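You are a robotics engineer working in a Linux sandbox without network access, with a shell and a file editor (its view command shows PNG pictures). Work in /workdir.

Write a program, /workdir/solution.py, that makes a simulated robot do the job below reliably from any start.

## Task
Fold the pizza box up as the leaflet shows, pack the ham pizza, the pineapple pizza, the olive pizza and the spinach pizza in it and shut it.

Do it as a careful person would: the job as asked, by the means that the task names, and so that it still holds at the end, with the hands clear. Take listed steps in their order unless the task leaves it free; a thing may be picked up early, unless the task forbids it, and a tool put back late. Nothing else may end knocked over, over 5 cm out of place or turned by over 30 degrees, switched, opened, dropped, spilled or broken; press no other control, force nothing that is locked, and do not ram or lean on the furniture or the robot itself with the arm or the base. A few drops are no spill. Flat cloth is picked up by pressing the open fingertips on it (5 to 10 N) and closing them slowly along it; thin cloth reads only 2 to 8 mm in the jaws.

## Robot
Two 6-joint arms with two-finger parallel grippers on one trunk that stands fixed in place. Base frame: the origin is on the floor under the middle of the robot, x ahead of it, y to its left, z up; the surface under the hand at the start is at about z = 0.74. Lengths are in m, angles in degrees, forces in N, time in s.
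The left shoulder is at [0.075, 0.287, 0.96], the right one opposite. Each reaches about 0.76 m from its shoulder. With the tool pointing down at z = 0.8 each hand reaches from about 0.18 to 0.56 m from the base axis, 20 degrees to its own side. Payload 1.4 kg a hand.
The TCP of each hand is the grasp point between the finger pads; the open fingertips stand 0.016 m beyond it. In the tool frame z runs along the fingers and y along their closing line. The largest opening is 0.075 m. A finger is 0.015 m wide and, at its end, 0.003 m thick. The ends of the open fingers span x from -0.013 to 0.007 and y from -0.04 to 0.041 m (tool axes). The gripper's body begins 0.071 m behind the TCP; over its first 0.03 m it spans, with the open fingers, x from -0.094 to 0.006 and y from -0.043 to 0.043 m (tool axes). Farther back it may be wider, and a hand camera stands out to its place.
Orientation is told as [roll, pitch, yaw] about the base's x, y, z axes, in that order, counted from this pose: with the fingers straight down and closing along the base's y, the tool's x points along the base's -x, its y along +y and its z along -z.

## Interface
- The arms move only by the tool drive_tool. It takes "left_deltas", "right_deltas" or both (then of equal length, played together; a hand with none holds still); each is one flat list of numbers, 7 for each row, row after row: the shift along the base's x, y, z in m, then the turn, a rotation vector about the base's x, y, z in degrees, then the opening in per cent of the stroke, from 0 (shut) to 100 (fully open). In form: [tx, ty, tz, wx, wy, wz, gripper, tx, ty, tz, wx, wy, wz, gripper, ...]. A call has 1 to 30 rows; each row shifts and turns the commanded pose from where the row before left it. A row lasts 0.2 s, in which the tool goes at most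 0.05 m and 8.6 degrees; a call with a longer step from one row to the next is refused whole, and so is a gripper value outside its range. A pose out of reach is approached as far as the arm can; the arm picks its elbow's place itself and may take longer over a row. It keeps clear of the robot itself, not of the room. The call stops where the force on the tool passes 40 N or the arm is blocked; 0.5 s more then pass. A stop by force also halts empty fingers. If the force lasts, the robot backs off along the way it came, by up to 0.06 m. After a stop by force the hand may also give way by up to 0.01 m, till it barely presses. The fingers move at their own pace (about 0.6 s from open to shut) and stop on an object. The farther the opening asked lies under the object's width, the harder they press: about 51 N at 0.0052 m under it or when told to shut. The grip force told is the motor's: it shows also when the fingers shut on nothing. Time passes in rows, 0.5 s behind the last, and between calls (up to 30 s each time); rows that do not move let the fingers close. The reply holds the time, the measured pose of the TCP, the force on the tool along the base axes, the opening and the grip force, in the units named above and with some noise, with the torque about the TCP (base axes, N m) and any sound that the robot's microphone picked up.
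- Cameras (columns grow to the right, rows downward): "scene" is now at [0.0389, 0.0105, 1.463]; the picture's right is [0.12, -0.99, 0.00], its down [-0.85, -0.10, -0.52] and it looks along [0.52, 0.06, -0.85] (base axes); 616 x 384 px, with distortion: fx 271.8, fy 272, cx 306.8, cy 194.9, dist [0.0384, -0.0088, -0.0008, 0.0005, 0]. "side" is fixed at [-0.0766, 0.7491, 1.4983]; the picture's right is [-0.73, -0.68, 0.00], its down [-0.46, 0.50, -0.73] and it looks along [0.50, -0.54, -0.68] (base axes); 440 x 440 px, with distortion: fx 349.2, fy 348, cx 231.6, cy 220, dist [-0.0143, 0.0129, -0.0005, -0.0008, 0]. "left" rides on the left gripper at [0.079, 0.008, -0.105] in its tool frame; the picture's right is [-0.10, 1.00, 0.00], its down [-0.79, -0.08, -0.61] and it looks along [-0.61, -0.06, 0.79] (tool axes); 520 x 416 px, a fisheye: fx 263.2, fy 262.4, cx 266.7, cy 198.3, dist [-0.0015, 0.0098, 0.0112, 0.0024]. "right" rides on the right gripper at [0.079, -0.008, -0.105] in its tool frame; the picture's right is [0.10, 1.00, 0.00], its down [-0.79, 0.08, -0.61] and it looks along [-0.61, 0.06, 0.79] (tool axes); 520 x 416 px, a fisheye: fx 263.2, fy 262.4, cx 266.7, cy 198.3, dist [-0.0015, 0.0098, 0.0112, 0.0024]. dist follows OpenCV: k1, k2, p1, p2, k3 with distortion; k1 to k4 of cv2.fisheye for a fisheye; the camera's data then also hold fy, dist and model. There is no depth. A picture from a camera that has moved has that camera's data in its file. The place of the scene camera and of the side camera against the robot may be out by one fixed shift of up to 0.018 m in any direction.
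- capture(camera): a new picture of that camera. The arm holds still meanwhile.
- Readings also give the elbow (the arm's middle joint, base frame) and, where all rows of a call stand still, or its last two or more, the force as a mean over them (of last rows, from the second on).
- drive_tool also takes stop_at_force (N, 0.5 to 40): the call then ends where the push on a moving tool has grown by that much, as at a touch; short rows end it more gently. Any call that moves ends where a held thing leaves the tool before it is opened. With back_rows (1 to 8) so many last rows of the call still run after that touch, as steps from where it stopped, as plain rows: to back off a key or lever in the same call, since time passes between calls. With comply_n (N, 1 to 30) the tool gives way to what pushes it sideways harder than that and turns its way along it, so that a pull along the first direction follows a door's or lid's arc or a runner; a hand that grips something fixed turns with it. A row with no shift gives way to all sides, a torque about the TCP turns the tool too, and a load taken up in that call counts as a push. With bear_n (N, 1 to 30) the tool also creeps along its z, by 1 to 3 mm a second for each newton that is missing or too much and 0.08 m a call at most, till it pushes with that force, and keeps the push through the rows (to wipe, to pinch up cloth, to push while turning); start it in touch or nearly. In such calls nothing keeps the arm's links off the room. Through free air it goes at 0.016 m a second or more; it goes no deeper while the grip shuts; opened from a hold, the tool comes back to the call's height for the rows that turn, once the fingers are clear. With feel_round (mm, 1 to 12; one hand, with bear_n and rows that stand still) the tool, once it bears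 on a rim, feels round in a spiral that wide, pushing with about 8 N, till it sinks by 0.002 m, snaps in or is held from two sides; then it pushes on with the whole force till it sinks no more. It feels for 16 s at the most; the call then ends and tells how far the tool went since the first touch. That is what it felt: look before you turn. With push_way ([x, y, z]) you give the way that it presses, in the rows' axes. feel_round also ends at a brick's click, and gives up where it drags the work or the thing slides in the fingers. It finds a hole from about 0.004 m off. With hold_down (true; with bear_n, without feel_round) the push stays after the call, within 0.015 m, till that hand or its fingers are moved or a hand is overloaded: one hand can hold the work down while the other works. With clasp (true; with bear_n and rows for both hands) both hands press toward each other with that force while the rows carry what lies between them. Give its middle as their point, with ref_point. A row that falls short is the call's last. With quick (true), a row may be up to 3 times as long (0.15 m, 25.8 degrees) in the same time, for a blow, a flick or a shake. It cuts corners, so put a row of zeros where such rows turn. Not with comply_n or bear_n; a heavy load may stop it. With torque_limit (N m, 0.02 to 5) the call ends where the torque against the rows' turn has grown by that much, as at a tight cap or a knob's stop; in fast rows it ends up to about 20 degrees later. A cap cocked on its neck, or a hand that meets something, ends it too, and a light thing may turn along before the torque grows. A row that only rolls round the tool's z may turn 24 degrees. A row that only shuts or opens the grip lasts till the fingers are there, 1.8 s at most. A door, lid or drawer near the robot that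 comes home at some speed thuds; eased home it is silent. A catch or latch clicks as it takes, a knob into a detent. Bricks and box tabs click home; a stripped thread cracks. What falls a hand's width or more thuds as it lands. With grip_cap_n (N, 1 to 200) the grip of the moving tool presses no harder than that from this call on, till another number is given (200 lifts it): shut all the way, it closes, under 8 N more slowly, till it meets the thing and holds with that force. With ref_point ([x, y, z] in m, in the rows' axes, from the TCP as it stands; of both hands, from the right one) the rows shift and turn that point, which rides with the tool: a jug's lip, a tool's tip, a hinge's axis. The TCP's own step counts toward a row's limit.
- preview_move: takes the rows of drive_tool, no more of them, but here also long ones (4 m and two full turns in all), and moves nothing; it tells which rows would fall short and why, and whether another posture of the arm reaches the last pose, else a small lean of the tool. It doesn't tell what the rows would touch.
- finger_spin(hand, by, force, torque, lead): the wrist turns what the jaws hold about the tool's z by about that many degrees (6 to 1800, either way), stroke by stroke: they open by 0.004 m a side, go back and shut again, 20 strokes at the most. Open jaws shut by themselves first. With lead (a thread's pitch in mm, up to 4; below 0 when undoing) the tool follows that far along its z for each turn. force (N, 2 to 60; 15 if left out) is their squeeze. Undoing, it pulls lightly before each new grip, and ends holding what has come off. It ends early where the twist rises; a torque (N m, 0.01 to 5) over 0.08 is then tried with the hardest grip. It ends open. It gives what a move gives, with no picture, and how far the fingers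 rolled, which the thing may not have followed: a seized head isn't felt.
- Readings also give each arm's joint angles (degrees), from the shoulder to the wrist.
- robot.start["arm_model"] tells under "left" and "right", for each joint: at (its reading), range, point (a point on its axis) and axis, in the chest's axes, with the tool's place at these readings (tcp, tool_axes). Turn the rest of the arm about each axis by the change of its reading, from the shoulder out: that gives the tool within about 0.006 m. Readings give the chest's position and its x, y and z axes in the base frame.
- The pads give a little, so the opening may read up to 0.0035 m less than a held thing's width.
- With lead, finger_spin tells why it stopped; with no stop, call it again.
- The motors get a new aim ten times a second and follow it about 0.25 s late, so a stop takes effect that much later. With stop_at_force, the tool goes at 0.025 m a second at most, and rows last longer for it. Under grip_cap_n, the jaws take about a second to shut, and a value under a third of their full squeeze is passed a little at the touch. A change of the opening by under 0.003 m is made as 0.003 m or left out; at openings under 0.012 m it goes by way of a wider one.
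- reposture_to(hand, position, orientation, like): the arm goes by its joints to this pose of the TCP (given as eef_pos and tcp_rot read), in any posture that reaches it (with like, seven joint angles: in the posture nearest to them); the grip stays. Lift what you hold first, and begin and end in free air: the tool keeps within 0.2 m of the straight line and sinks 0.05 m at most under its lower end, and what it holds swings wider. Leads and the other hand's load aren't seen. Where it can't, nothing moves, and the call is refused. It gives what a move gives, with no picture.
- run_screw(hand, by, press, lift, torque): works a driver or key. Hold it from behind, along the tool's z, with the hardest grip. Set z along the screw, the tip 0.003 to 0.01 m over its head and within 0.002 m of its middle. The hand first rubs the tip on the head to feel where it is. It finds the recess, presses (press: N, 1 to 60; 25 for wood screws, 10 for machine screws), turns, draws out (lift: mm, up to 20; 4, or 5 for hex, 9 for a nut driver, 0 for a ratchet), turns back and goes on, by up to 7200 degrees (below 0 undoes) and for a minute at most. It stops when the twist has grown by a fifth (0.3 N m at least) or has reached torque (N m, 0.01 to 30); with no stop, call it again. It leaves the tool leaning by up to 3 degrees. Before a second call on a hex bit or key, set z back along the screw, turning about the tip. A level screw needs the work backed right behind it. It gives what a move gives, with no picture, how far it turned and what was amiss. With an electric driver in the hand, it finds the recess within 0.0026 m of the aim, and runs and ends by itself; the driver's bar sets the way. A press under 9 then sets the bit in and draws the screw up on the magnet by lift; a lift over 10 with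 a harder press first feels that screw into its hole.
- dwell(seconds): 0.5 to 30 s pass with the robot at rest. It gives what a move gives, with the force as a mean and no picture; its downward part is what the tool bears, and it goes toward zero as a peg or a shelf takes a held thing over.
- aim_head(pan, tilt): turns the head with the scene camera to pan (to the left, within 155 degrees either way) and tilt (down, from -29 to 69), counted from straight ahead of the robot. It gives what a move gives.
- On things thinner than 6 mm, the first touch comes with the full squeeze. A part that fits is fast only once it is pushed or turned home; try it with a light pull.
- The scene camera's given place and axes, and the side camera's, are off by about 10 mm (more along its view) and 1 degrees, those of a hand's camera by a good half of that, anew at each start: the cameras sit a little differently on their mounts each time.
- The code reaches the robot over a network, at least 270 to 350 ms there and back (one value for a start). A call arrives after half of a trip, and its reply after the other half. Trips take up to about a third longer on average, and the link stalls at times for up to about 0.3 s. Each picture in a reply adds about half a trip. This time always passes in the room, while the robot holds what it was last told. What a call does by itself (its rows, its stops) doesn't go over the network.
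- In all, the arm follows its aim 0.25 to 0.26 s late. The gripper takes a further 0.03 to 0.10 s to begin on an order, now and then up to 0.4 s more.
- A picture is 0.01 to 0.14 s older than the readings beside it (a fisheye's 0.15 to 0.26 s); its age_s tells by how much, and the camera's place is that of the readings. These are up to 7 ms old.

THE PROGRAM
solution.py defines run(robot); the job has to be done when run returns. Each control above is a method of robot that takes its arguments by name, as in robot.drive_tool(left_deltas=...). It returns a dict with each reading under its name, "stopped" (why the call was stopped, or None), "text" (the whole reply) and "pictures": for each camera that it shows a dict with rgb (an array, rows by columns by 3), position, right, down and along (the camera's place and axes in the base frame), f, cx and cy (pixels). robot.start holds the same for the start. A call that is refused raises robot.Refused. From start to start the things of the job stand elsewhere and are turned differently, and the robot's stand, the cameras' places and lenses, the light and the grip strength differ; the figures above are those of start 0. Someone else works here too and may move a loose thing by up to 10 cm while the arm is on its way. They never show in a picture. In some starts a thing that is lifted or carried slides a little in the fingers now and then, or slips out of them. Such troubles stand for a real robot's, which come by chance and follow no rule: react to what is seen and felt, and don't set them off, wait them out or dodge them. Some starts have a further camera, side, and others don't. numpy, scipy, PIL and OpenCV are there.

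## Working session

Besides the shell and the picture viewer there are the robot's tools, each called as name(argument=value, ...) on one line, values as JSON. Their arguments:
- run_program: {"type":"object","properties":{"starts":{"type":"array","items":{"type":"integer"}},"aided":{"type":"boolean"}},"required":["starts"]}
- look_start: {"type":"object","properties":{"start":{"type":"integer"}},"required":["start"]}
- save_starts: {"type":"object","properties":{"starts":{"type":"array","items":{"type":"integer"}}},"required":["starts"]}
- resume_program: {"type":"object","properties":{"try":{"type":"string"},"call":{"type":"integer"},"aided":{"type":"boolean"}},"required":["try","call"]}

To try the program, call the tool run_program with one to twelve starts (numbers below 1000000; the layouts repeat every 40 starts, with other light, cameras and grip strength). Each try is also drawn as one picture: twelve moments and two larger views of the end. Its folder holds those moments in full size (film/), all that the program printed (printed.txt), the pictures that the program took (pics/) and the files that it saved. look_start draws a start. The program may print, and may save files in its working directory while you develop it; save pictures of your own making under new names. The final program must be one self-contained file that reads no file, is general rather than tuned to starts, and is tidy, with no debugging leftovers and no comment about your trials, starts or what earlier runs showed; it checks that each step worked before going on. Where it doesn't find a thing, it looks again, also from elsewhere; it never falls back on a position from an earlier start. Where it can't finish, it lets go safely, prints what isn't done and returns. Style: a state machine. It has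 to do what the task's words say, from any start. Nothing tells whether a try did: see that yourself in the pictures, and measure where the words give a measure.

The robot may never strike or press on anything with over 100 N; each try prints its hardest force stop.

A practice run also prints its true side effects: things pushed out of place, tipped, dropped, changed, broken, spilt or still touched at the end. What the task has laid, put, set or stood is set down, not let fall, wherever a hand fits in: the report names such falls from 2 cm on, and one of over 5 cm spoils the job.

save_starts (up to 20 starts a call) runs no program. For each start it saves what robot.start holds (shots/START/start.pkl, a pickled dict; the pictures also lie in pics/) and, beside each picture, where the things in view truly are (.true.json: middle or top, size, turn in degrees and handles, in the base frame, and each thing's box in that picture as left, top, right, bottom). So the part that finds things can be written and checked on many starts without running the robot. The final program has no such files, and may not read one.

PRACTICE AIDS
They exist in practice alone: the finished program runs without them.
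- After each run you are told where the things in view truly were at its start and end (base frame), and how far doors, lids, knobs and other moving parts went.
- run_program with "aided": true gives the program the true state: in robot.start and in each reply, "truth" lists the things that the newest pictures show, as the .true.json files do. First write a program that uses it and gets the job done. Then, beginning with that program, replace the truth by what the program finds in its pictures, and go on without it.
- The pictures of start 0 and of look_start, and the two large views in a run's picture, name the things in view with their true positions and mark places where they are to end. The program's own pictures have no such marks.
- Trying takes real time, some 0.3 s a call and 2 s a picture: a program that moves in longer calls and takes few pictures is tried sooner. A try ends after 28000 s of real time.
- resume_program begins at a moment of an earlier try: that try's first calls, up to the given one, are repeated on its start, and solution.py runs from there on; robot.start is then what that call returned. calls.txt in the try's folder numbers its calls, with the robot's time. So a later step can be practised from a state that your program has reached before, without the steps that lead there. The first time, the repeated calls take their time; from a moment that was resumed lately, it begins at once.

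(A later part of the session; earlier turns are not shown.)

```bash
cd /workdir && cat fin/a_base.py fin/b_box.py src/dev3.py build.sh; ls; ls exp3.py
```

```text
"""Fold a pizza box from its flat blank, pack four pizzas in it and shut it.

Lengths are in mm, angles in degrees, forces in N. The box frame lies on the table under the middle
of the box's floor, with u toward the lid, v to the left and z up.
"""
import re
from collections import Counter
from copy import deepcopy
from dataclasses import dataclass, field, replace
from enum import Enum
from itertools import groupby, product

import cv2
import numpy as np
from scipy.ndimage import gaussian_filter1d
from scipy.spatial.transform import Rotation

HANDS = ('left', 'right')
TABLE = 740.0
OPEN = 75.0
UP = np.array([0.0, 0.0, 1.0])
DOWN = np.diag([-1.0, 1.0, -1.0])
DEGREE = np.pi / 180


def sin(degrees):
    return np.sin(degrees * DEGREE)


def cos(degrees):
    return np.cos(degrees * DEGREE)


def vec(*parts):
    return np.array(parts, float)


def unit(vectors):
    return vectors / (np.linalg.norm(vectors, axis=-1, keepdims=True) + 1e-12)


def rotation(degrees):
    return cv2.Rodrigues(np.asarray(degrees, float) * DEGREE)[0]


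def turned(matrices, vectors):
    return (matrices @ vectors[..., None])[..., 0]


def turn_of(matrices):
    """Rotation vectors, in degrees."""
    sine = (matrices - np.swapaxes(matrices, -1, -2))[..., (2, 0, 1), (1, 2, 0)] / 2
    angle = np.arctan2(np.linalg.norm(sine, axis=-1), (np.trace(matrices, axis1=-2, axis2=-1) - 1) / 2)
    return unit(sine) * angle[..., None] / DEGREE


def yaw(degrees):
    return rotation((0, 0, degrees))


def pitch(degrees):
    return rotation((0, degrees, 0))


def lean(toward, degrees):
    """The turn that tips the upright toward a level direction."""
    return rotation(vec(-toward[1], toward[0], 0) * degrees)


def table_frame(x, y, heading):
    return vec(x, y, TABLE), yaw(heading)


# ---------------------------------------------------------------- the arms

JOINTS = [0, 1, 3, 4, 5, 6]
STIFFNESS = vec(80, 80, 80, 10, 10, 10) * 1000 * DEGREE ** 2
FRICTION = vec(0.15, 1.15, 0.87, 0.65, 0.7, 0.6)
SAG = vec(0, -0.05, -0.25, 0.05, 0, 0)


class Chain:
    """Kinematics of one arm, for one posture or for many at once."""

    def __init__(self, model, chest):
        self.rest = np.array(model['at'])[JOINTS]
        self.limits = np.array(model['range'], float)[JOINTS].T
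        self.points = 1000 * (np.array(model['point'])[JOINTS] + chest)
        self.axes = unit(np.array(model['axis'])[JOINTS])
        self.spins = np.cross(np.eye(3), self.axes[:, None])
        self.tcp = 1000 * (np.array(model['tcp']) + chest)
        self.tool = Rotation.from_matrix(np.array(model['tool_axes']).T).as_matrix()

    def forward(self, joints, point=np.zeros(3)):
        """Place of a point of the tool, the tool's axes, and how both move with each joint."""
        angles = (joints - self.rest)[..., None, None]
        steps = np.eye(3) + sin(angles) * self.spins + (1 - cos(angles)) * (self.spins @ self.spins)
        turn, shift = np.eye(3), np.zeros(3)
        points, axes = np.empty((2, *joints.shape, 3))
        for i in range(6):
            points[..., i, :], axes[..., i, :] = turn @ self.points[i] + shift, turn @ self.axes[i]
            turn = turn @ steps[..., i, :, :]
            shift = points[..., i, :] - turn @ self.points[i]
        tool = turn @ self.tool
        place = turn @ self.tcp + shift + turned(tool, point)
        rates = np.concatenate([np.cross(axes, place[..., None, :] - points) * DEGREE, axes], -1)
        return place, tool, np.swapaxes(rates, -1, -2)

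    def inverse(self, place, tool, joints=None, point=np.zeros(3), limits=None):
        """Joint angles for a pose, found from a guess, and by how much they miss it."""
        if joints is None:
            way, sense = place - self.points[0], self.axes[0, 2]
            swing = sense * np.arctan2(way[..., 1], way[..., 0]) / DEGREE
            roll = (swing + sense * np.arctan2(tool[..., 0, 1], tool[..., 1, 1]) / DEGREE + 180) % 360 - 180
            joints = np.stack(np.broadcast_arrays(swing, 30.0, 90.0, 60.0, 90.0, roll), -1)
        weight = vec(1, 1, 1, 1.75, 1.75, 1.75)
        for _ in range(16):
            at, axes, rates = self.forward(joints, point)
            error = np.concatenate([place - at, turn_of(tool @ np.swapaxes(axes, -1, -2))], -1) * weight
            if np.abs(error).max() < 0.05:
                break
            rates = np.swapaxes(rates * weight[:, None], -1, -2)
            step = np.linalg.solve(rates @ np.swapaxes(rates, -1, -2) + 0.01 * np.eye(6), rates @ error[..., None])[..., 0]
            joints = joints + step / np.maximum(np.abs(step).max(-1, keepdims=True) / 20, 1)
            if limits is not None:
                joints = np.clip(joints, *limits)
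        return joints, np.linalg.norm(error, axis=-1)


# ---------------------------------------------------------------- the box

CARD = 3.0


def both_sides(name, parent, outline):
    mirrored = [(u, -v) for u, v in outline]
    return {'left ' + name: (parent.format('left'), outline), 'right ' + name: (parent.format('right'), mirrored)}


# Each panel of the blank: the panel that it hangs on, and its outline, beginning with its hinge.
PANELS = {
    'floor': (None, [(-89, -94), (-89, 94), (89, 94), (89, -94)]),
    **both_sides('side', 'floor', [(-86, 94), (86, 94), (86, 142), (-86, 142)]),
    **both_sides('front ear', '{} side', [(-86, 140), (-86, 97), (-146, 97), (-146, 131), (-126, 140)]),
    **both_sides('back ear', '{} side', [(86, 140), (86, 97), (141, 97), (141, 131), (121, 140)]),
    'front wall': ('floor', [(-89, -95), (-89, 95), (-137, 95), (-137, -95)]),
    'wall top': ('front wall', [(-137, -91.5), (-137, 91.5), (-144.5, 91.5), (-144.5, -91.5)]),
    'inner wall': ('wall top', [(-144.5, -91), (-144.5, 91), (-191, 88), (-191, -88)]),
    'back wall': ('floor', [(89, -94.5), (89, 94.5), (137, 94.5), (137, -94.5)]),
    'lid': ('back wall', [(137, -90.5), (137, 90.5), (305, 90.5), (305, -90.5)]),
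    **both_sides('wing', 'lid', [(297, 90.5), (143, 90.5), (152, 107), (168, 120), (186, 130), (283, 130)]),
    'flap': ('lid', [(305, -86.5), (305, 86.5), (345.5, 74), (345.5, -74)]),
}
NAMES = list(PANELS)
SLOTS = [((-82.7, 35), (-82.7, 68)), ((-82.7, -35), (-82.7, -68))]
CUT, INSIDE, OUTSIDE, SLOT = range(4)


class Blank:
    """The panels as a hinged body, with the edges, creases and slots that pictures show of it."""

    def __init__(self):
        self.outlines = [np.array([(u, v, 0) for u, v in outline], float) for _, outline in PANELS.values()]
        self.parents = [NAMES.index(parent) if parent else 0 for parent, _ in PANELS.values()]
        self.outward = []
        for corners in self.outlines:
            normals = unit(np.cross(np.roll(corners, -1, 0) - corners, UP))
            self.outward.append(normals * np.sign(normals[0] @ (corners[0] - corners.mean(0))))
        self.carries = np.eye(len(NAMES), dtype=bool)
        for k in range(1, len(NAMES)):
            self.carries[k] |= self.carries[self.parents[k]]
        marks = [(0, SLOT, vec(*a, 0), vec(*b, 0), vec(1, 0, 0)) for a, b in SLOTS]
        for k, corners in enumerate(self.outlines[1:], 1):
            creases = (OUTSIDE,) if NAMES[k] == 'wall top' else (INSIDE, OUTSIDE)
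            for i, (a, b) in enumerate(zip(corners, np.roll(corners, -1, 0))):
                pieces = round(np.linalg.norm(b - a) / 28)
                kinds = creases if i == 0 else () if self.bears_hinge(k, (a + b) / 2) else (CUT,)
                cuts = np.linspace(a, b, pieces + 1)
                marks += [(k, kind, *ends, self.outward[k][i]) for kind in kinds for ends in zip(cuts, cuts[1:])]
        self.panel, self.kind, starts, ends, self.across = map(np.array, zip(*marks))
        self.points = np.linspace(0.92 * starts + 0.08 * ends, 0.08 * starts + 0.92 * ends, 8, axis=1)

    def bears_hinge(self, k, point):
        return any(abs((point - self.outlines[j][0]) @ self.outward[j][0]) < 0.5
                   for j in range(1, len(NAMES)) if self.parents[j] == k)

    def pose(self, origin, axes, folds):
        """Turn and shift that take each panel from the blank to its place, and the hinges' points and axes."""
        turns, shifts, pivots, hinges = [axes], [origin + UP * CARD / 2], [], []
        for k in range(1, len(NAMES)):
            turn, shift = turns[self.parents[k]], shifts[self.parents[k]]
            hinge = np.cross(UP, self.outward[k][0])
            pivots.append(turn @ self.outlines[k][0] + shift)
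            hinges.append(turn @ hinge)
            turns.append(turn @ rotation(hinge * folds[k - 1]))
            shifts.append(pivots[-1] - turns[-1] @ self.outlines[k][0])
        return np.array(turns), np.array(shifts), np.array(pivots), np.array(hinges)

    def crossings(self, turns, shifts, eye, points):
        """For each panel, the share of the way from the eye to each point at which it is met, or infinity."""
        shares = []
        for turn, shift, corners, normals in zip(turns, shifts, self.outlines, self.outward):
            start, way = (eye - shift) @ turn, (points - eye) @ turn
            share = -start[2] / (way[..., 2] + 1e-9)
            inside = ((start + share[..., None] * way) @ normals.T < (corners * normals).sum(1) + 0.5).all(-1)
            shares.append(np.where(inside & (share > 0), share, np.inf))
        return np.array(shares)

    def marks(self, turns, shifts, eye):
        """Points along each mark, the way across it, whether the eye sees them, and how the mark looks."""
        turn, above = turns[self.panel], turns[np.array(self.parents)[self.panel], :, 2]
        points = np.einsum('mij,mkj->mki', turn, self.points) + shifts[self.panel, None]
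        face, across, to_eye = turn[:, :, 2], np.einsum('mij,mj->mi', turn, self.across), eye - points.mean(1)
        bend = (face * above).sum(1)
        corner = (face + above) / np.maximum(1 + bend, 0.6)[:, None]
        near_face = face * (np.sign((face * to_eye).sum(1)) * ((across * to_eye).sum(1) < 0))[:, None]
        kind = self.kind[:, None]
        points += CARD / 2 * np.select([kind == CUT, kind == INSIDE, kind == OUTSIDE], [near_face, corner, -corner], 0.5 * face)[:, None]
        shares = self.crossings(turns, shifts, eye, points)
        own = np.nonzero(self.kind == CUT)[0]
        shares[self.panel[own], own] = np.inf
        seen = shares.min(0) > 0.998
        seen[(self.kind == OUTSIDE) & (bend > 0.8) & (face[:, 2] > 0.5)] = False
        alone = np.isinf(self.crossings(turns, shifts, eye, points.mean(1) + 6 * across).min(0))
        on_wood = (self.kind == CUT) & alone & (np.abs(face[:, 2]) > 0.7)
        faint = (self.kind == INSIDE) & (bend > 0.9)
        return points, across, seen, on_wood, faint


BLANK = Blank()


# ================================================================ DEV ONLY
import pickle, glob, time, traceback
np.set_printoptions(precision=1, suppress=True, linewidth=200)
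TN = {'left lid wing': 'left wing', 'right lid wing': 'right wing', 'lid flap': 'flap'}
AB = {n: {'lid': 'lid', 'flap': 'flap'}.get(n, ''.join(w[0] for w in n.split())) for n in NAMES}
fi = lambda v: ' '.join('%d' % round(x) for x in v)

class Tap:
    def __init__(s, robot, job): s.r, s.job, s.n, s.start, s.Refused = robot, job, 0, robot.start, robot.Refused
    def __getattr__(s, name):
        def call(**k):
            s.n += 1; r = getattr(s.r, name)(**k); s.job.see(r); return r
        return call

class Dev(Job):
    def __init__(s, robot):
        s.joints = []; s.T, s.shown, s.f, s.cks, s.looks, s.clock = {}, None, open('dev.txt', 'w'), [], [], 0
        tap = Tap(robot, s); ck = None
        if 'arm_model' not in robot.start or robot.start['clock'] > 0:
            st = robot.start; key = np.r_[st['clock'] * 20, st['left_joint angles'], st['right_joint angles']]
            all_ = [c for f in sorted(glob.glob('/workdir/runs/*/ck.pkl')) for c in pickle.load(open(f, 'rb'))]
            ck = min(all_, key=lambda c: np.abs(c['key'] - key).sum()); print('resume', ck['state'], ck['n'], np.abs(ck['key'] - key).sum().round(1))
            tap.start = {**ck['start'], **{k: v for k, v in st.items() if k != 'arm_model'}}; tap.n = ck['n']
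        super().__init__(tap)
        s.start = {k: v for k, v in tap.start.items() if k != 'pictures'}
        if ck:
            s.belief.state, s.belief.spread = ck['belief']; s.T = ck['T']; s.state = State[ck['state']]
            s.__dict__.update(ck['job'])
            for h, a in s.arms.items():
                a.__dict__.update(ck['arms'][h]); a.want = Pose(**a.want)
        s.see(robot.start)
    def see(s, r):
        for t in r.get('truth', []) or []:
            n = t['name'].replace('pizza box ', ''); s.T[TN.get(n, n)] = t
        if 'left_eef_pos' in r: s.last = r; s.clock = r['clock']
    def truth(s):
        t = s.T.get('pizza box')
        if not t: return s.belief.state[:17].copy()
        return np.r_[1000 * np.array(t['centre'][:2]), (t['yaw'] + 270) % 360 - 180, [s.T[n]['now'] if n in s.T else 0 for n in NAMES[1:]]]
    def log(s, *a): print(s.robot.n, *a, file=s.f, flush=True)
    def angtxt(s, v, old=None): return ' '.join('%s=%d' % (AB[n], round(a)) for k, (n, a) in enumerate(zip(NAMES[1:], v[3:])) if abs(a - (0 if old is None else old[3 + k])) > 1.6)
    def send(s, arm, rows, cap):
        n = s.clicks; stop, short = super().send(arm, rows, cap)
        s.extra = (stop[:90] if stop else '') + ' CLICK' * (s.clicks - n) + (' '.join(l[-110:] for l in s.last['text'].splitlines() if 'short by' in l))
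        if s.extra: s.log('!!', s.extra)
        return stop, short
    def show(s, tag, arm):
        tr = s.truth(); o, A = table_frame(*tr[:3]); r = s.last; h = arm.name
        if s.shown is None: s.shown = np.zeros(17)
        ch = s.angtxt(tr, s.shown); box = fi(tr[:3]) if np.abs(tr[:3] - s.shown[:3]).max() > 1.5 else ''
        m = np.abs(tr - s.shown) > 1.6; m[:3] = bool(box); s.shown[m] = tr[m]
        s.log(tag, '%s[%s] e[%s] F[%s] w%.0f/%.0f |' % (h[0].upper(), fi((arm.place() - o) @ A), fi((arm.place() - arm.want.place) @ A), fi(-np.array(r[h + '_wrist_force']) @ A), arm.width, r[h + '_grasp_force']), box, ch)
    def do(s, arm, poses, frame=None):
        frame = frame or s.belief.frame()
        for _, g in groupby(poses, lambda p: p.cap):
            g = list(g); cut = [k + 1 for k, p in enumerate(g[:-1]) if p.hold >= SPLIT]
            for a, b in zip([0] + cut, cut + [len(g)]):
                super().do(arm, g[a:b], frame); s.show('do', arm)
    def travel(s, arm, pose, frame=None):
        super().travel(arm, pose, frame); s.show('go', arm)
    def picture(s, arm=None, view=None, frame=None):
        p = super().picture(arm, view, frame); p.n = s.robot.n; p.truth = s.truth(); return p
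    def study(s, pictures, panel=None, angles=(), moved=4):
        picture = pictures[-1]
        s.looks.append(dict(pics=[dict(n=p.n, cam=p.name, joints=p.joints) for p in pictures], n=picture.n, belief=(s.belief.state.copy(), s.belief.spread.copy()), panel=panel, angles=list(angles), moved=moved, truth=picture.truth))
        t = time.process_time(); fit = super().study(pictures, panel, angles, moved); t = time.process_time() - t
        e = s.belief.state[:17] - picture.truth
        s.log('SEE', picture.n, picture.name, panel or '', 'FAIL' if not fit else 'sh %.2f' % fit.share() + (' %.2f a=%d' % (fit.share(panel), s.belief[panel]) if panel else ''), 'err', e[:3], ' '.join('%s%+d' % (AB[n], round(x)) for n, x in zip(NAMES[1:], e[3:]) if abs(x) > 3), '%.1fs' % t)
        return fit
    def level(s, flap):
        r = super().level(flap); s.log('LEVEL %.1f %.2f' % (r, 0.5 - s.left.moment @ s.belief.frame()[1] @ np.cross(UP, flap.out) / (flap.force * s.left.width))); return r
    def drive(s, arm, aims, cap):
        super().drive(arm, aims, cap)
        s.joints.append(dict(n=s.robot.n, h=arm.name, wanted=arm.wanted.copy(), trim=arm.trim.copy(), lead=arm.lead.copy(), read=arm.read_joints.copy(), sent=arm.chain.inverse(*arm.sent, arm.wanted)[0], push=arm.want.push.copy(), z=arm.want.place[2] - TABLE, rows=len(aims)))
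    def calibrate(s, arm):
        super().calibrate(arm); s.log('offset', arm.name, arm.offset, s.belief.state[MOUNT[arm.name]])
    def checkpoint(s):
        s.robot.dwell(seconds=0.5); r = s.last
        s.cks.append(dict(key=np.r_[r['clock'] * 20, r['left_joint angles'], r['right_joint angles']], n=s.robot.n, state=s.state.name, start=s.start, T=dict(s.T),
            belief=(s.belief.state.copy(), s.belief.spread.copy()), job={k: pickle.loads(pickle.dumps(getattr(s, k))) for k in KEEP},
            arms={h: {**{k: np.copy(getattr(a, k)) for k in ('wanted', 'lead', 'trim')}, 'sent': a.sent, 'last_aim': getattr(a, 'last_aim', None), 'want': dict(a.want.__dict__)} for h, a in s.arms.items()}))
        s.save(); s.log('CHECKPOINT', s.state.name)
    def save(s):
        pickle.dump(s.joints, open('joints.pkl', 'wb')); pickle.dump(s.cks, open('ck.pkl', 'wb')); pickle.dump((s.start, s.looks), open('looks.pkl', 'wb'))
    def arrange(s, ways, later=()):
        s.checkpoint(); w = super().arrange(ways, later)
        s.log('ARRANGE', type(w).__name__, getattr(w, 'panel', ''), [w is x for x in ways].index(True), 'room %d' % s.room(w.needs())[0]); return w
    def carry(s, placing, grip):
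        s.log('CARRY', placing, grip.place); super().carry(placing, grip)
    def step(s):
        old = s.state
        try: super().step()
        except Exception:
            tb = traceback.format_exc(); print('CRASH', tb[-400:]); s.log('CRASH', tb); s.setbacks[s.state] += 1; s.free_hands()
        tr = s.truth()
        if old is not s.state:
            line = '%s %ds [%s] %s' % (old.name, s.clock, fi(tr[:3]), s.angtxt(tr, getattr(s, 'told', None))); s.told = tr; print(line); s.log('==', line)
        if s.setbacks[s.state] >= MAX_SETBACKS and SKIP and s.state.name != STOP_AFTER:
            s.log('SKIP', s.state.name); print('SKIP', s.state.name); s.belief.reset(np.arange(17), tr, [6, 6, 2] + [2] * 14); s.state = list(State)[list(State).index(s.state) + 1]
        if old.name == STOP_AFTER and old is not s.state or s.setbacks[s.state] >= MAX_SETBACKS or s.clock > CLOCK_CAP:
            s.checkpoint(); raise SystemExit
    def free_hands(s):
        s.log('SETBACK'); print('  at call', s.robot.n, s.angtxt(s.truth())); super().free_hands()

def run(robot):
    job = Dev(robot)
    try:
        job.run()
    except SystemExit:
        pass
    finally:
        job.save()
SKIP, CLOCK_CAP = True, 2300
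KEEP = ('things', 'board', 'packed', 'folded')
#!/bin/bash
# build.sh STOP_AFTER MAX_SETBACKS SPLIT   (no arguments: the final program)
cd /workdir; cat fin/[a-h]_*.py > solution.py
if [ -n "$1" ]; then cat src/dev3.py >> solution.py; echo "STOP_AFTER, MAX_SETBACKS, SPLIT = '$1', ${2:-2}, ${3:-5}" >> solution.py; [ -f exp3.py ] && cat exp3.py >> solution.py; fi
python3 -m py_compile solution.py && wc -l solution.py
__pycache__
build.sh
exp.py
fin
pics
runs
shots
solution.py
src
start0
tmp
toolsls: cannot access 'exp3.py': No such file or directory
```

```bash
cd /workdir && cat fin/c_vision.py fin/d_scene.py
```

```text
# ---------------------------------------------------------------- pictures

PLATFORM = (165.0, 880.0)
FINGERTIPS = np.array([(6, -39.5, 16), (6, 39.5, 16)], float)
FINGER_SHADE = np.array([(-0.06, -0.03), (0.04, -0.05), (0.6, 0.6), (0.79, 0.75), (0.79, 2), (-0.6, 2), (-0.6, 0.92), (-0.06, 0.92)])


class Picture:
    """One picture with its lens, its light and its hue, which tells card from wood."""

    def __init__(self, name, data, arm=None):
        self.name, self.rgb = name, np.asarray(data['rgb'])
        self.fisheye, self.lens = data['model'] == 'fisheye', np.array(data['dist'], float)
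        self.matrix = np.array([(data['f'], 0, data['cx']), (0, data['fy'], data['cy']), (0, 0, 1)], float)
        self.eye = 1000 * np.array(data['position'])
        self.axes = Rotation.from_matrix(np.array([data['right'], data['down'], data['along']]).T).as_matrix()
        self.arm, self.joints = arm, arm and arm.read_joints
        tcp, tool = arm.chain.forward(self.joints)[:2] if arm else (np.zeros(3), np.eye(3))
        self.mount = (self.eye - tcp) @ tool, tool.T @ self.axes
        self.colour = np.log(cv2.GaussianBlur(self.rgb.astype(np.float32), (0, 0), 0.7) + 4)
        self.light, self.hue = self.colour.mean(2), self.colour @ np.float32([1, -1.35, 0.35])
        self.warmth = self.colour[..., 0] - self.colour[..., 2]
        self.clear = np.ones(self.light.shape, np.float32)

    def project(self, points):
        x, y, z = np.moveaxis((points - self.eye) @ self.axes, -1, 0)
        k = self.lens
        if self.fisheye:
            off = np.hypot(x, y) + 1e-9
            angle = np.minimum(np.arctan2(off, z), 1.6)
            scale = angle * np.polyval([*k[3::-1], 1], angle ** 2) / off
            flat = np.stack([x * scale, y * scale], -1)
        else:
            a, b = x / np.maximum(z, 1), y / np.maximum(z, 1)
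            square = np.minimum(a * a + b * b, 3)
            scale = np.polyval([k[4], k[1], k[0], 1], square) + 2 * k[2] * b + 2 * k[3] * a
            flat = np.stack([a * scale + k[3] * square, b * scale + k[2] * square], -1)
        return flat * self.matrix.diagonal()[:2] + self.matrix[:2, 2]

    def rates(self, points):
        """How far points move in the picture for each mm along x, y and z."""
        return np.swapaxes(self.project(points[:, None] + np.eye(3)) - self.project(points)[:, None], 1, 2)

    @staticmethod
    def sample(layer, pixels):
        flat = pixels.reshape(len(pixels), -1, 2).astype(np.float32)
        return cv2.remap(layer, flat, None, cv2.INTER_LINEAR).reshape(pixels.shape[:-1] + layer.shape[2:])

    def shade_fingers(self, tips):
        along = tips[1] - tips[0]
        down = vec(-along[1], along[0])
        self.clear[:] = 1
        for tip, outward in zip(tips, (-along, along)):
            cv2.fillPoly(self.clear, [np.int32(tip + FINGER_SHADE @ [outward, down])], 0)

    def lines(self, pixels, normals, weights, scale, on_wood, faint, reach):
        """Offsets and strengths of the four best lines that run beside each mark."""
        steps = np.arange(-reach - 5, reach + 5.1, 0.5)
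        grid = pixels[:, :, None] + steps[:, None] * normals[:, None, None]
        weights = weights[:, :, None] / weights.sum(1)[:, None, None]
        light, hue, clear = ((self.sample(layer, grid) * weights).sum(1) for layer in (self.light, self.hue, self.clear))

        def slope(profile, width, order):
            return gaussian_filter1d(profile, 2 * width, order=order) * (2 * width) ** order

        sharp = np.maximum(np.abs(slope(light, 1, 1)) / 0.07, slope(light, 1.2, 2) / 0.04)
        soft = np.where(scale[:, None] > 0.8, slope(light, 2.2, 2), slope(light, 1.3, 2)) / 0.011
        wood = np.maximum(slope(hue, 1.5, 1), 0) / 0.01 + 0.6 * np.minimum(sharp, 1)
        response = np.select([faint[:, None], on_wood[:, None]], [soft, wood], sharp)
        usable = cv2.erode(np.uint8(clear > 0.99), np.ones((1, 11), np.uint8))[:, 10:-10] > 0
        before, here, after = response[:, 9:-11], response[:, 10:-10], response[:, 11:-9]
        peaks = np.where(usable & (here > before) & (here >= after), np.maximum(here, 0), 0)
        places = steps[10:-10] + 0.25 * (before - after) / np.minimum(before - 2 * here + after, -1e-6)
        strength = peaks ** 3 / (1 + peaks ** 3) / (1 + faint[:, None] * (peaks / 5.5) ** 6)
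        best = np.argsort(-strength)[:, :4]
        return np.take_along_axis(places, best, 1), np.take_along_axis(strength, best, 1), strength.sum(1) / (2 * reach)


def fingertip(pictures, guess):
    """The top of the finger near a pixel, or None: it is what stays dark while the scene behind it changes."""
    corner = np.int32(guess) - 32
    patch = np.mean(np.sort([picture.rgb[corner[1]:corner[1] + 64, corner[0]:corner[0] + 64, 0] for picture in pictures], 0)[-3:], 0)
    patch = cv2.resize(cv2.GaussianBlur(patch, (0, 0), 0.7), None, fx=4, fy=4, interpolation=cv2.INTER_CUBIC)
    dark, bright = np.percentile(patch, [2, 40])
    disc = cv2.getStructuringElement(cv2.MORPH_ELLIPSE, (13, 13))
    labels = cv2.connectedComponents(cv2.morphologyEx(np.uint8(patch < (dark + bright) / 2), cv2.MORPH_OPEN, disc))[1]
    rows, columns = np.nonzero(labels == np.bincount(labels[-1], minlength=2)[1:].argmax() + 1)
    if dark > 0.7 * bright or len(rows) == 0 or np.ptp(columns[rows < rows[0] + 12]) > 40:
        return None
    return corner + vec(columns[rows < rows[0] + 12].mean() + 0.5, rows[0]) / 4 - 0.5


def match(rows, offsets, strengths, noise, weights, mean, spread):
    """Beam search for the choice of lines that agrees best with one state; gives its score, mean and spread."""
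    scores, means, spreads = np.zeros(1), mean[None], spread[None]
    for i in np.argsort(-strengths[:, 0] * weights):
        gain = spreads @ rows[i]
        variance = gain @ rows[i] + noise[i] ** 2
        misses = offsets[i] - (means @ rows[i])[:, None]
        odds = strengths[i] * np.exp(-0.5 * misses ** 2 / variance[:, None]) / np.sqrt(2 * np.pi * variance[:, None])
        gains = np.log(np.c_[odds + 1e-9, np.full(len(odds), 0.4)])
        settled = variance < 3 * noise[i] ** 2
        gains[settled[:, None] & (gains < gains.max(1, keepdims=True))] = -np.inf
        totals = (scores[:, None] + weights[i] * gains).ravel()
        keep = np.argsort(-totals)[:60]
        keep = keep[totals[keep] > totals[keep[0]] - 12]
        old, line = np.divmod(keep, gains.shape[1])
        share = (line < odds.shape[1]) / variance[old]
        scores = totals[keep]
        means = means[old] + gain[old] * (share * misses[old, np.minimum(line, odds.shape[1] - 1)])[:, None]
        spreads = spreads[old] - share[:, None, None] * gain[old, :, None] * gain[old, None, :]
    return scores[0], means[0], spreads[0]


# ---------------------------------------------------------------- what is known

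BOX, FOLDS, SHAKE = np.arange(3), np.arange(3, 17), np.arange(17, 23)
MOUNT = {'scene': np.arange(23, 29), 'left': np.arange(29, 35), 'right': np.arange(35, 41)}
OFFSET = {'left': np.arange(41, 47), 'right': np.arange(47, 53)}
ANY_ANGLE = range(-18, 105, 8)
DOUBT = vec(30, 30, 5, *[1] * 14, 1.5, 1.5, 1.5, 0.4, 0.4, 0.4, 15, 15, 18, 1.2, 1.2, 1.2,
            *[5, 5, 7, 0.7, 0.7, 0.7] * 2, *[1, 1.5, 2, 2.5, 2, 2] * 2)


def fold_of(panel):
    return FOLDS[NAMES.index(panel) - 1]


@dataclass
class Fit:
    score: float
    state: np.ndarray
    spread: np.ndarray
    found: np.ndarray
    sought: np.ndarray

    def tally(self, panel):
        """The marks found and sought on a panel and on those that hang on it."""
        carried = BLANK.carries[:, NAMES.index(panel)]
        return self.found[carried].sum(), self.sought[carried].sum()

    def share(self, panel='floor'):
        found, sought = self.tally(panel)
        return found / max(sought, 2.0)

    def merit(self, panel):
        found, sought = self.tally(panel)
        return self.score - 3 * (sought - found) + 30 * self.share(panel)


class Belief:
    """Kalman filter over the box's place and folds, the cameras' mounts and the offsets of the joints."""

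    def __init__(self):
        self.state, self.spread = np.zeros(len(DOUBT)), np.diag(DOUBT ** 2)

    def __getitem__(self, panel):
        return self.state[fold_of(panel)]

    def frame(self, state=None):
        return table_frame(*(self.state if state is None else state)[BOX])

    def reset(self, entries, values, doubt):
        self.state[entries] = values
        self.spread[entries], self.spread[:, entries] = 0, 0
        self.spread[entries, entries] = np.square(doubt)

    def expect(self, panel, angle, doubt):
        self.reset([fold_of(panel)], angle, doubt)

    def loosen(self, entries, doubt):
        self.spread[entries, entries] += np.square(doubt)

    def place(self, picture, state=None):
        """Put the camera where the state has it; gives, for each entry, the turn and shift of the view."""
        state = self.state if state is None else state
        turns, shifts = np.zeros((len(state), 3)), np.zeros((len(state), 3))
        mount, tcp, tool = MOUNT[picture.name], np.zeros(3), np.eye(3)
        if picture.arm:
            offset = OFFSET[picture.name]
            tcp, tool, rates = picture.arm.chain.forward(picture.joints + state[offset])
            tcp, tool = tcp + state[SHAKE[:3]], rotation(state[SHAKE[3:]]) @ tool
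            turns[offset], turns[SHAKE[3:]] = rates[3:].T * DEGREE, np.eye(3) * DEGREE
            shifts[offset], shifts[SHAKE[:3]] = rates[:3].T, np.eye(3)
            shifts -= np.cross(turns, tcp)
        picture.eye = tcp + tool @ (picture.mount[0] + state[mount[:3]])
        picture.axes = tool @ rotation(state[mount[3:]]) @ picture.mount[1]
        turns[mount[3:]] = tool.T * DEGREE
        shifts[mount] = np.r_[tool.T, -np.cross(turns[mount[3:]], picture.eye)]
        picture.tips = tcp + FINGERTIPS @ tool.T
        return -turns, -shifts

    def correct(self, rows, misses, noise):
        gain = np.linalg.solve(rows @ self.spread @ rows.T + noise ** 2 * np.eye(len(rows)), rows @ self.spread).T
        self.state = self.state + gain @ misses
        self.spread = self.spread - gain @ rows @ self.spread

    def sight_fingertips(self, pictures):
        """Learn how a hand's camera sits from where its pictures show the open fingertips."""
        picture, mount = pictures[0], MOUNT[pictures[0].name]
        self.place(picture)
        guesses = picture.project(picture.tips)
        seen = [fingertip(pictures, guess) for guess in guesses]
        if any(tip is None for tip in seen) or np.linalg.norm(np.diff(seen - guesses, axis=0)) > 30:
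            return False
        turns, shifts = self.place(picture)
        rows = np.zeros((2, 2, len(self.state)))
        for row, tip, rates in zip(rows, picture.tips, picture.rates(picture.tips)):
            row[:, mount] = rates @ (shifts[mount] + np.cross(turns[mount], tip)).T
        self.correct(rows.reshape(4, -1), np.ravel(seen - guesses), 0.7)
        return True

    def measure(self, picture, state, reach):
        """The marks that a state puts in view: how they move with the state, and the lines beside them."""
        turns, shifts = self.place(picture, state)
        origin, axes = self.frame(state)
        panel_turns, panel_shifts, pivots, hinges = BLANK.pose(origin, axes, state[FOLDS])
        turns[BOX[2]], turns[FOLDS] = UP * DEGREE, hinges * DEGREE
        shifts[BOX], shifts[FOLDS] = [(1, 0, 0), (0, 1, 0), np.cross(origin, UP) * DEGREE], np.cross(pivots, hinges) * DEGREE
        points, across, seen, on_wood, faint = BLANK.marks(panel_turns, panel_shifts, picture.eye)
        if picture.arm:
            picture.shade_fingers(picture.project(picture.tips))
        pixels = picture.project(points)
        rise = (PLATFORM[1] - points[..., 2]) / (picture.eye[2] - points[..., 2])
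        seen &= (picture.sample(picture.clear, pixels) > 0.99) & (points[..., 0] + np.clip(rise, 0, 1) * (picture.eye[0] - points[..., 0]) > PLATFORM[0])
        along = pixels[:, -1] - pixels[:, 0]
        length = np.linalg.norm(along, axis=1) * seen.mean(1)
        use = (seen.sum(1) >= 4) & (length > 4)
        if use.sum() < 6:
            return None
        points, pixels, seen, length, along, panel = points[use], pixels[use], seen[use], length[use], unit(along[use]), BLANK.panel[use]
        middles = (points * seen[..., None]).sum(1) / seen.sum(1)[:, None]
        normals = along[:, ::-1] * (1, -1)
        pulls = np.einsum('mi,mij->mj', normals, picture.rates(middles))
        outward = np.where((pulls * across[use]).sum(1) < 0, -1, 1)[:, None]
        normals, pulls = normals * outward, pulls * outward
        rows = pulls @ shifts.T + np.cross(middles, pulls) @ turns.T
        rows[:, FOLDS] *= BLANK.carries[panel, 1:]
        scale = np.linalg.norm(pulls, axis=1)
        offsets, strengths, clutter = picture.lines(pixels, normals, seen, scale, on_wood[use], faint[use], reach)
        apart = picture.project(middles) - picture.project(middles)[:, None]
        twins = (np.abs((apart * normals[:, None]).sum(2)) < 3) & (np.abs((apart * along[:, None]).sum(2)) < 0.6 * length[:, None]) & (np.abs(along @ along.T) > 0.9)
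        weights = np.minimum(length / 14, 1) / np.maximum(twins.sum(1), 1)
        return panel, rows, offsets, strengths, np.hypot(0.5, 0.8 * scale), weights, clutter

    def fit(self, picture):
        """Take up the state that explains a picture best; gives the score and the marks found and sought."""
        state, reach = self.state, 8
        marks = self.measure(picture, state, reach)
        if marks:
            reach = int(np.clip(2.2 * np.sqrt(np.percentile(((marks[1] @ self.spread) * marks[1]).sum(1), 90)), 8, 36))
        for reach in ([reach] if reach < 12 else [reach, 8]) + [8]:
            marks = self.measure(picture, state, reach)
            if not marks:
                return 0.0, np.zeros(len(NAMES)), np.zeros(len(NAMES))
            panel, rows, offsets, strengths, noise, weights, clutter = marks
            odds = strengths / (0.3 * clutter[:, None] + 0.04)
            score, change, spread = match(rows, offsets, odds, noise, weights, self.state - state, self.spread)
            state = state + change
        self.state, self.spread = state, (spread + spread.T) / 2
        self.reset(SHAKE, 0, DOUBT[SHAKE])
        hits = (strengths * (np.abs(offsets - (rows @ change)[:, None]) < 2 * noise[:, None])).max(1)
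        return score, *(np.bincount(panel, each, len(NAMES)) for each in (weights * np.minimum(hits / 0.3, 1), weights))

    def explain(self, pictures, guesses):
        """What would follow from pictures if some panels stood near certain angles."""
        trial = deepcopy(self)
        for panel, angle in guesses.items():
            trial.loosen(FOLDS[BLANK.carries[1:, NAMES.index(panel)]], 5)
            trial.expect(panel, angle, 5)
        score, found, sought = map(sum, zip(*map(trial.fit, pictures)))
        return Fit(score, trial.state, trial.spread, found, sought)
< truncated lines 275-306 >
...elf.values = np.where(picture.sample(picture.clear, pixels) > 0.99, picture.sample(layer, pixels), np.nan)

    def beside(self, offset):
        """The plan's values at that offset from each cell."""
        shift = np.float32([(1, 0, offset[1] / self.cell), (0, 1, offset[0] / self.cell)])
        return cv2.warpAffine(self.values, shift, self.values.shape[::-1], None, cv2.WARP_INVERSE_MAP | cv2.INTER_LINEAR, 0, np.nan)

    def peak(self, scores):
        """The place of the highest score, and that score."""
        cell = np.unravel_index(scores.argmax(), scores.shape)
        near = np.argwhere(scores > scores[cell] - 0.03)
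        near = near[np.abs(near - cell).max(1) < 4]
        return self.low + self.cell * near.mean(0), scores[cell]

    def outline(self, edges, contrast, headings):
        """Where an outline lies whose inside is higher by the contrast: x, y, heading and a score up to 1."""
        best = vec(0, 0, 0), -1.0
        for heading in headings:
            turn, scores = yaw(heading), 0
            for point, inward in edges:
                step = self.beside(turn @ (point + 7 * inward)) - self.beside(turn @ (point - 7 * inward))
                scores = scores + np.nan_to_num(np.clip(step / contrast, -1, 1))
            place, score = self.peak(scores / len(edges))
            if score > best[1]:
                best = vec(*place, heading), score
        return best


def edges_along(*corners):
    """Points along a line of corners that runs counter-clockwise, each with the way inward."""
    edges = []
    for a, b in zip(corners, corners[1:]):
        a, b = vec(*a, 0), vec(*b, 0)
        count = max(round(np.linalg.norm(b - a) / 24), 1)
        edges += [(a + (b - a) * (k + 0.5) / count, unit(np.cross(UP, b - a))) for k in range(count)]
    return edges


def find_box(picture, belief):
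    """Where the silhouette of the box, as it is folded now, stands out from the wood."""
    origin, axes = belief.frame()
    mask = np.zeros((500, 500), np.uint8)
    for outline, turn, shift in zip(BLANK.outlines, *BLANK.pose(origin, axes, belief.state[FOLDS])[:2]):
        rays = outline @ turn.T + shift - picture.eye
        shadow = (picture.eye - rays * (picture.eye[2] - TABLE - CARD) / rays[:, 2:] - origin) @ axes
        cv2.fillConvexPoly(mask, np.int32(shadow[:, :2] / 2 + 200.5), 1)
    mask = cv2.morphologyEx(mask, cv2.MORPH_CLOSE, np.ones((5, 5), np.uint8))
    contour = max(cv2.findContours(mask, cv2.RETR_EXTERNAL, cv2.CHAIN_APPROX_SIMPLE)[0], key=len)
    corners = 2.0 * (cv2.approxPolyDP(contour, 2.5, True)[::-1, 0] - 200)
    plan = Plan(picture, -picture.hue, (50, -350), (950, 650), CARD, 5)
    return plan.outline(edges_along(*corners, corners[0]), 0.04, range(-60, 61, 3))


def find_board(picture):
    plan = Plan(picture, picture.hue, (100, -550), (800, 300), BOARD_TOP, 4)
    return plan.outline(edges_along(*BOARD / 2 * vec((-1, -1), (1, -1), (1, 1), (-1, 1), (-1, -1))), 0.08, range(-45, 45, 3))


def find_leaflet(picture):
    """The leaflet is told by the right front corner of its white foot."""
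    plan = Plan(picture, -picture.warmth, (250, 50), (950, 800), 2, 5)
    return plan.outline(edges_along((0, 220), (0, 0), (LEAFLET[0] - 20, 0)), 0.35, range(-30, 41, 3))


def find_pizzas(picture, low, high, base):
    """Pizzas that lie at a height, told by their dark rings of sauce: places and scores, the best first."""
    green, warmth = (Plan(picture, layer, low, high, base + SAUCE_TOP, 1.5) for layer in (picture.colour[..., 1], picture.warmth))
    scores, bearings = 0, range(0, 360, 12)
    for bearing in bearings:
        way = vec(cos(bearing), sin(bearing))
        ring = (green.beside(way * (SAUCE_RADIUS + 3.5)) + green.beside(way * (SAUCE_RADIUS - 4.5))) / 2 - green.beside(way * SAUCE_RADIUS)
        scores = scores + np.nan_to_num(np.clip(ring / 0.2, -0.5, 1) * (warmth.beside(way * SAUCE_RADIUS) > 0.7)) / len(bearings)
    found = []
    for _ in range(6):
        place, score = green.peak(scores)
        found.append((place, score))
        cv2.circle(scores, np.int32((place - low) / green.cell)[::-1], int(1.6 * PIZZA_RADIUS / green.cell), -1, -1)
    return found
```

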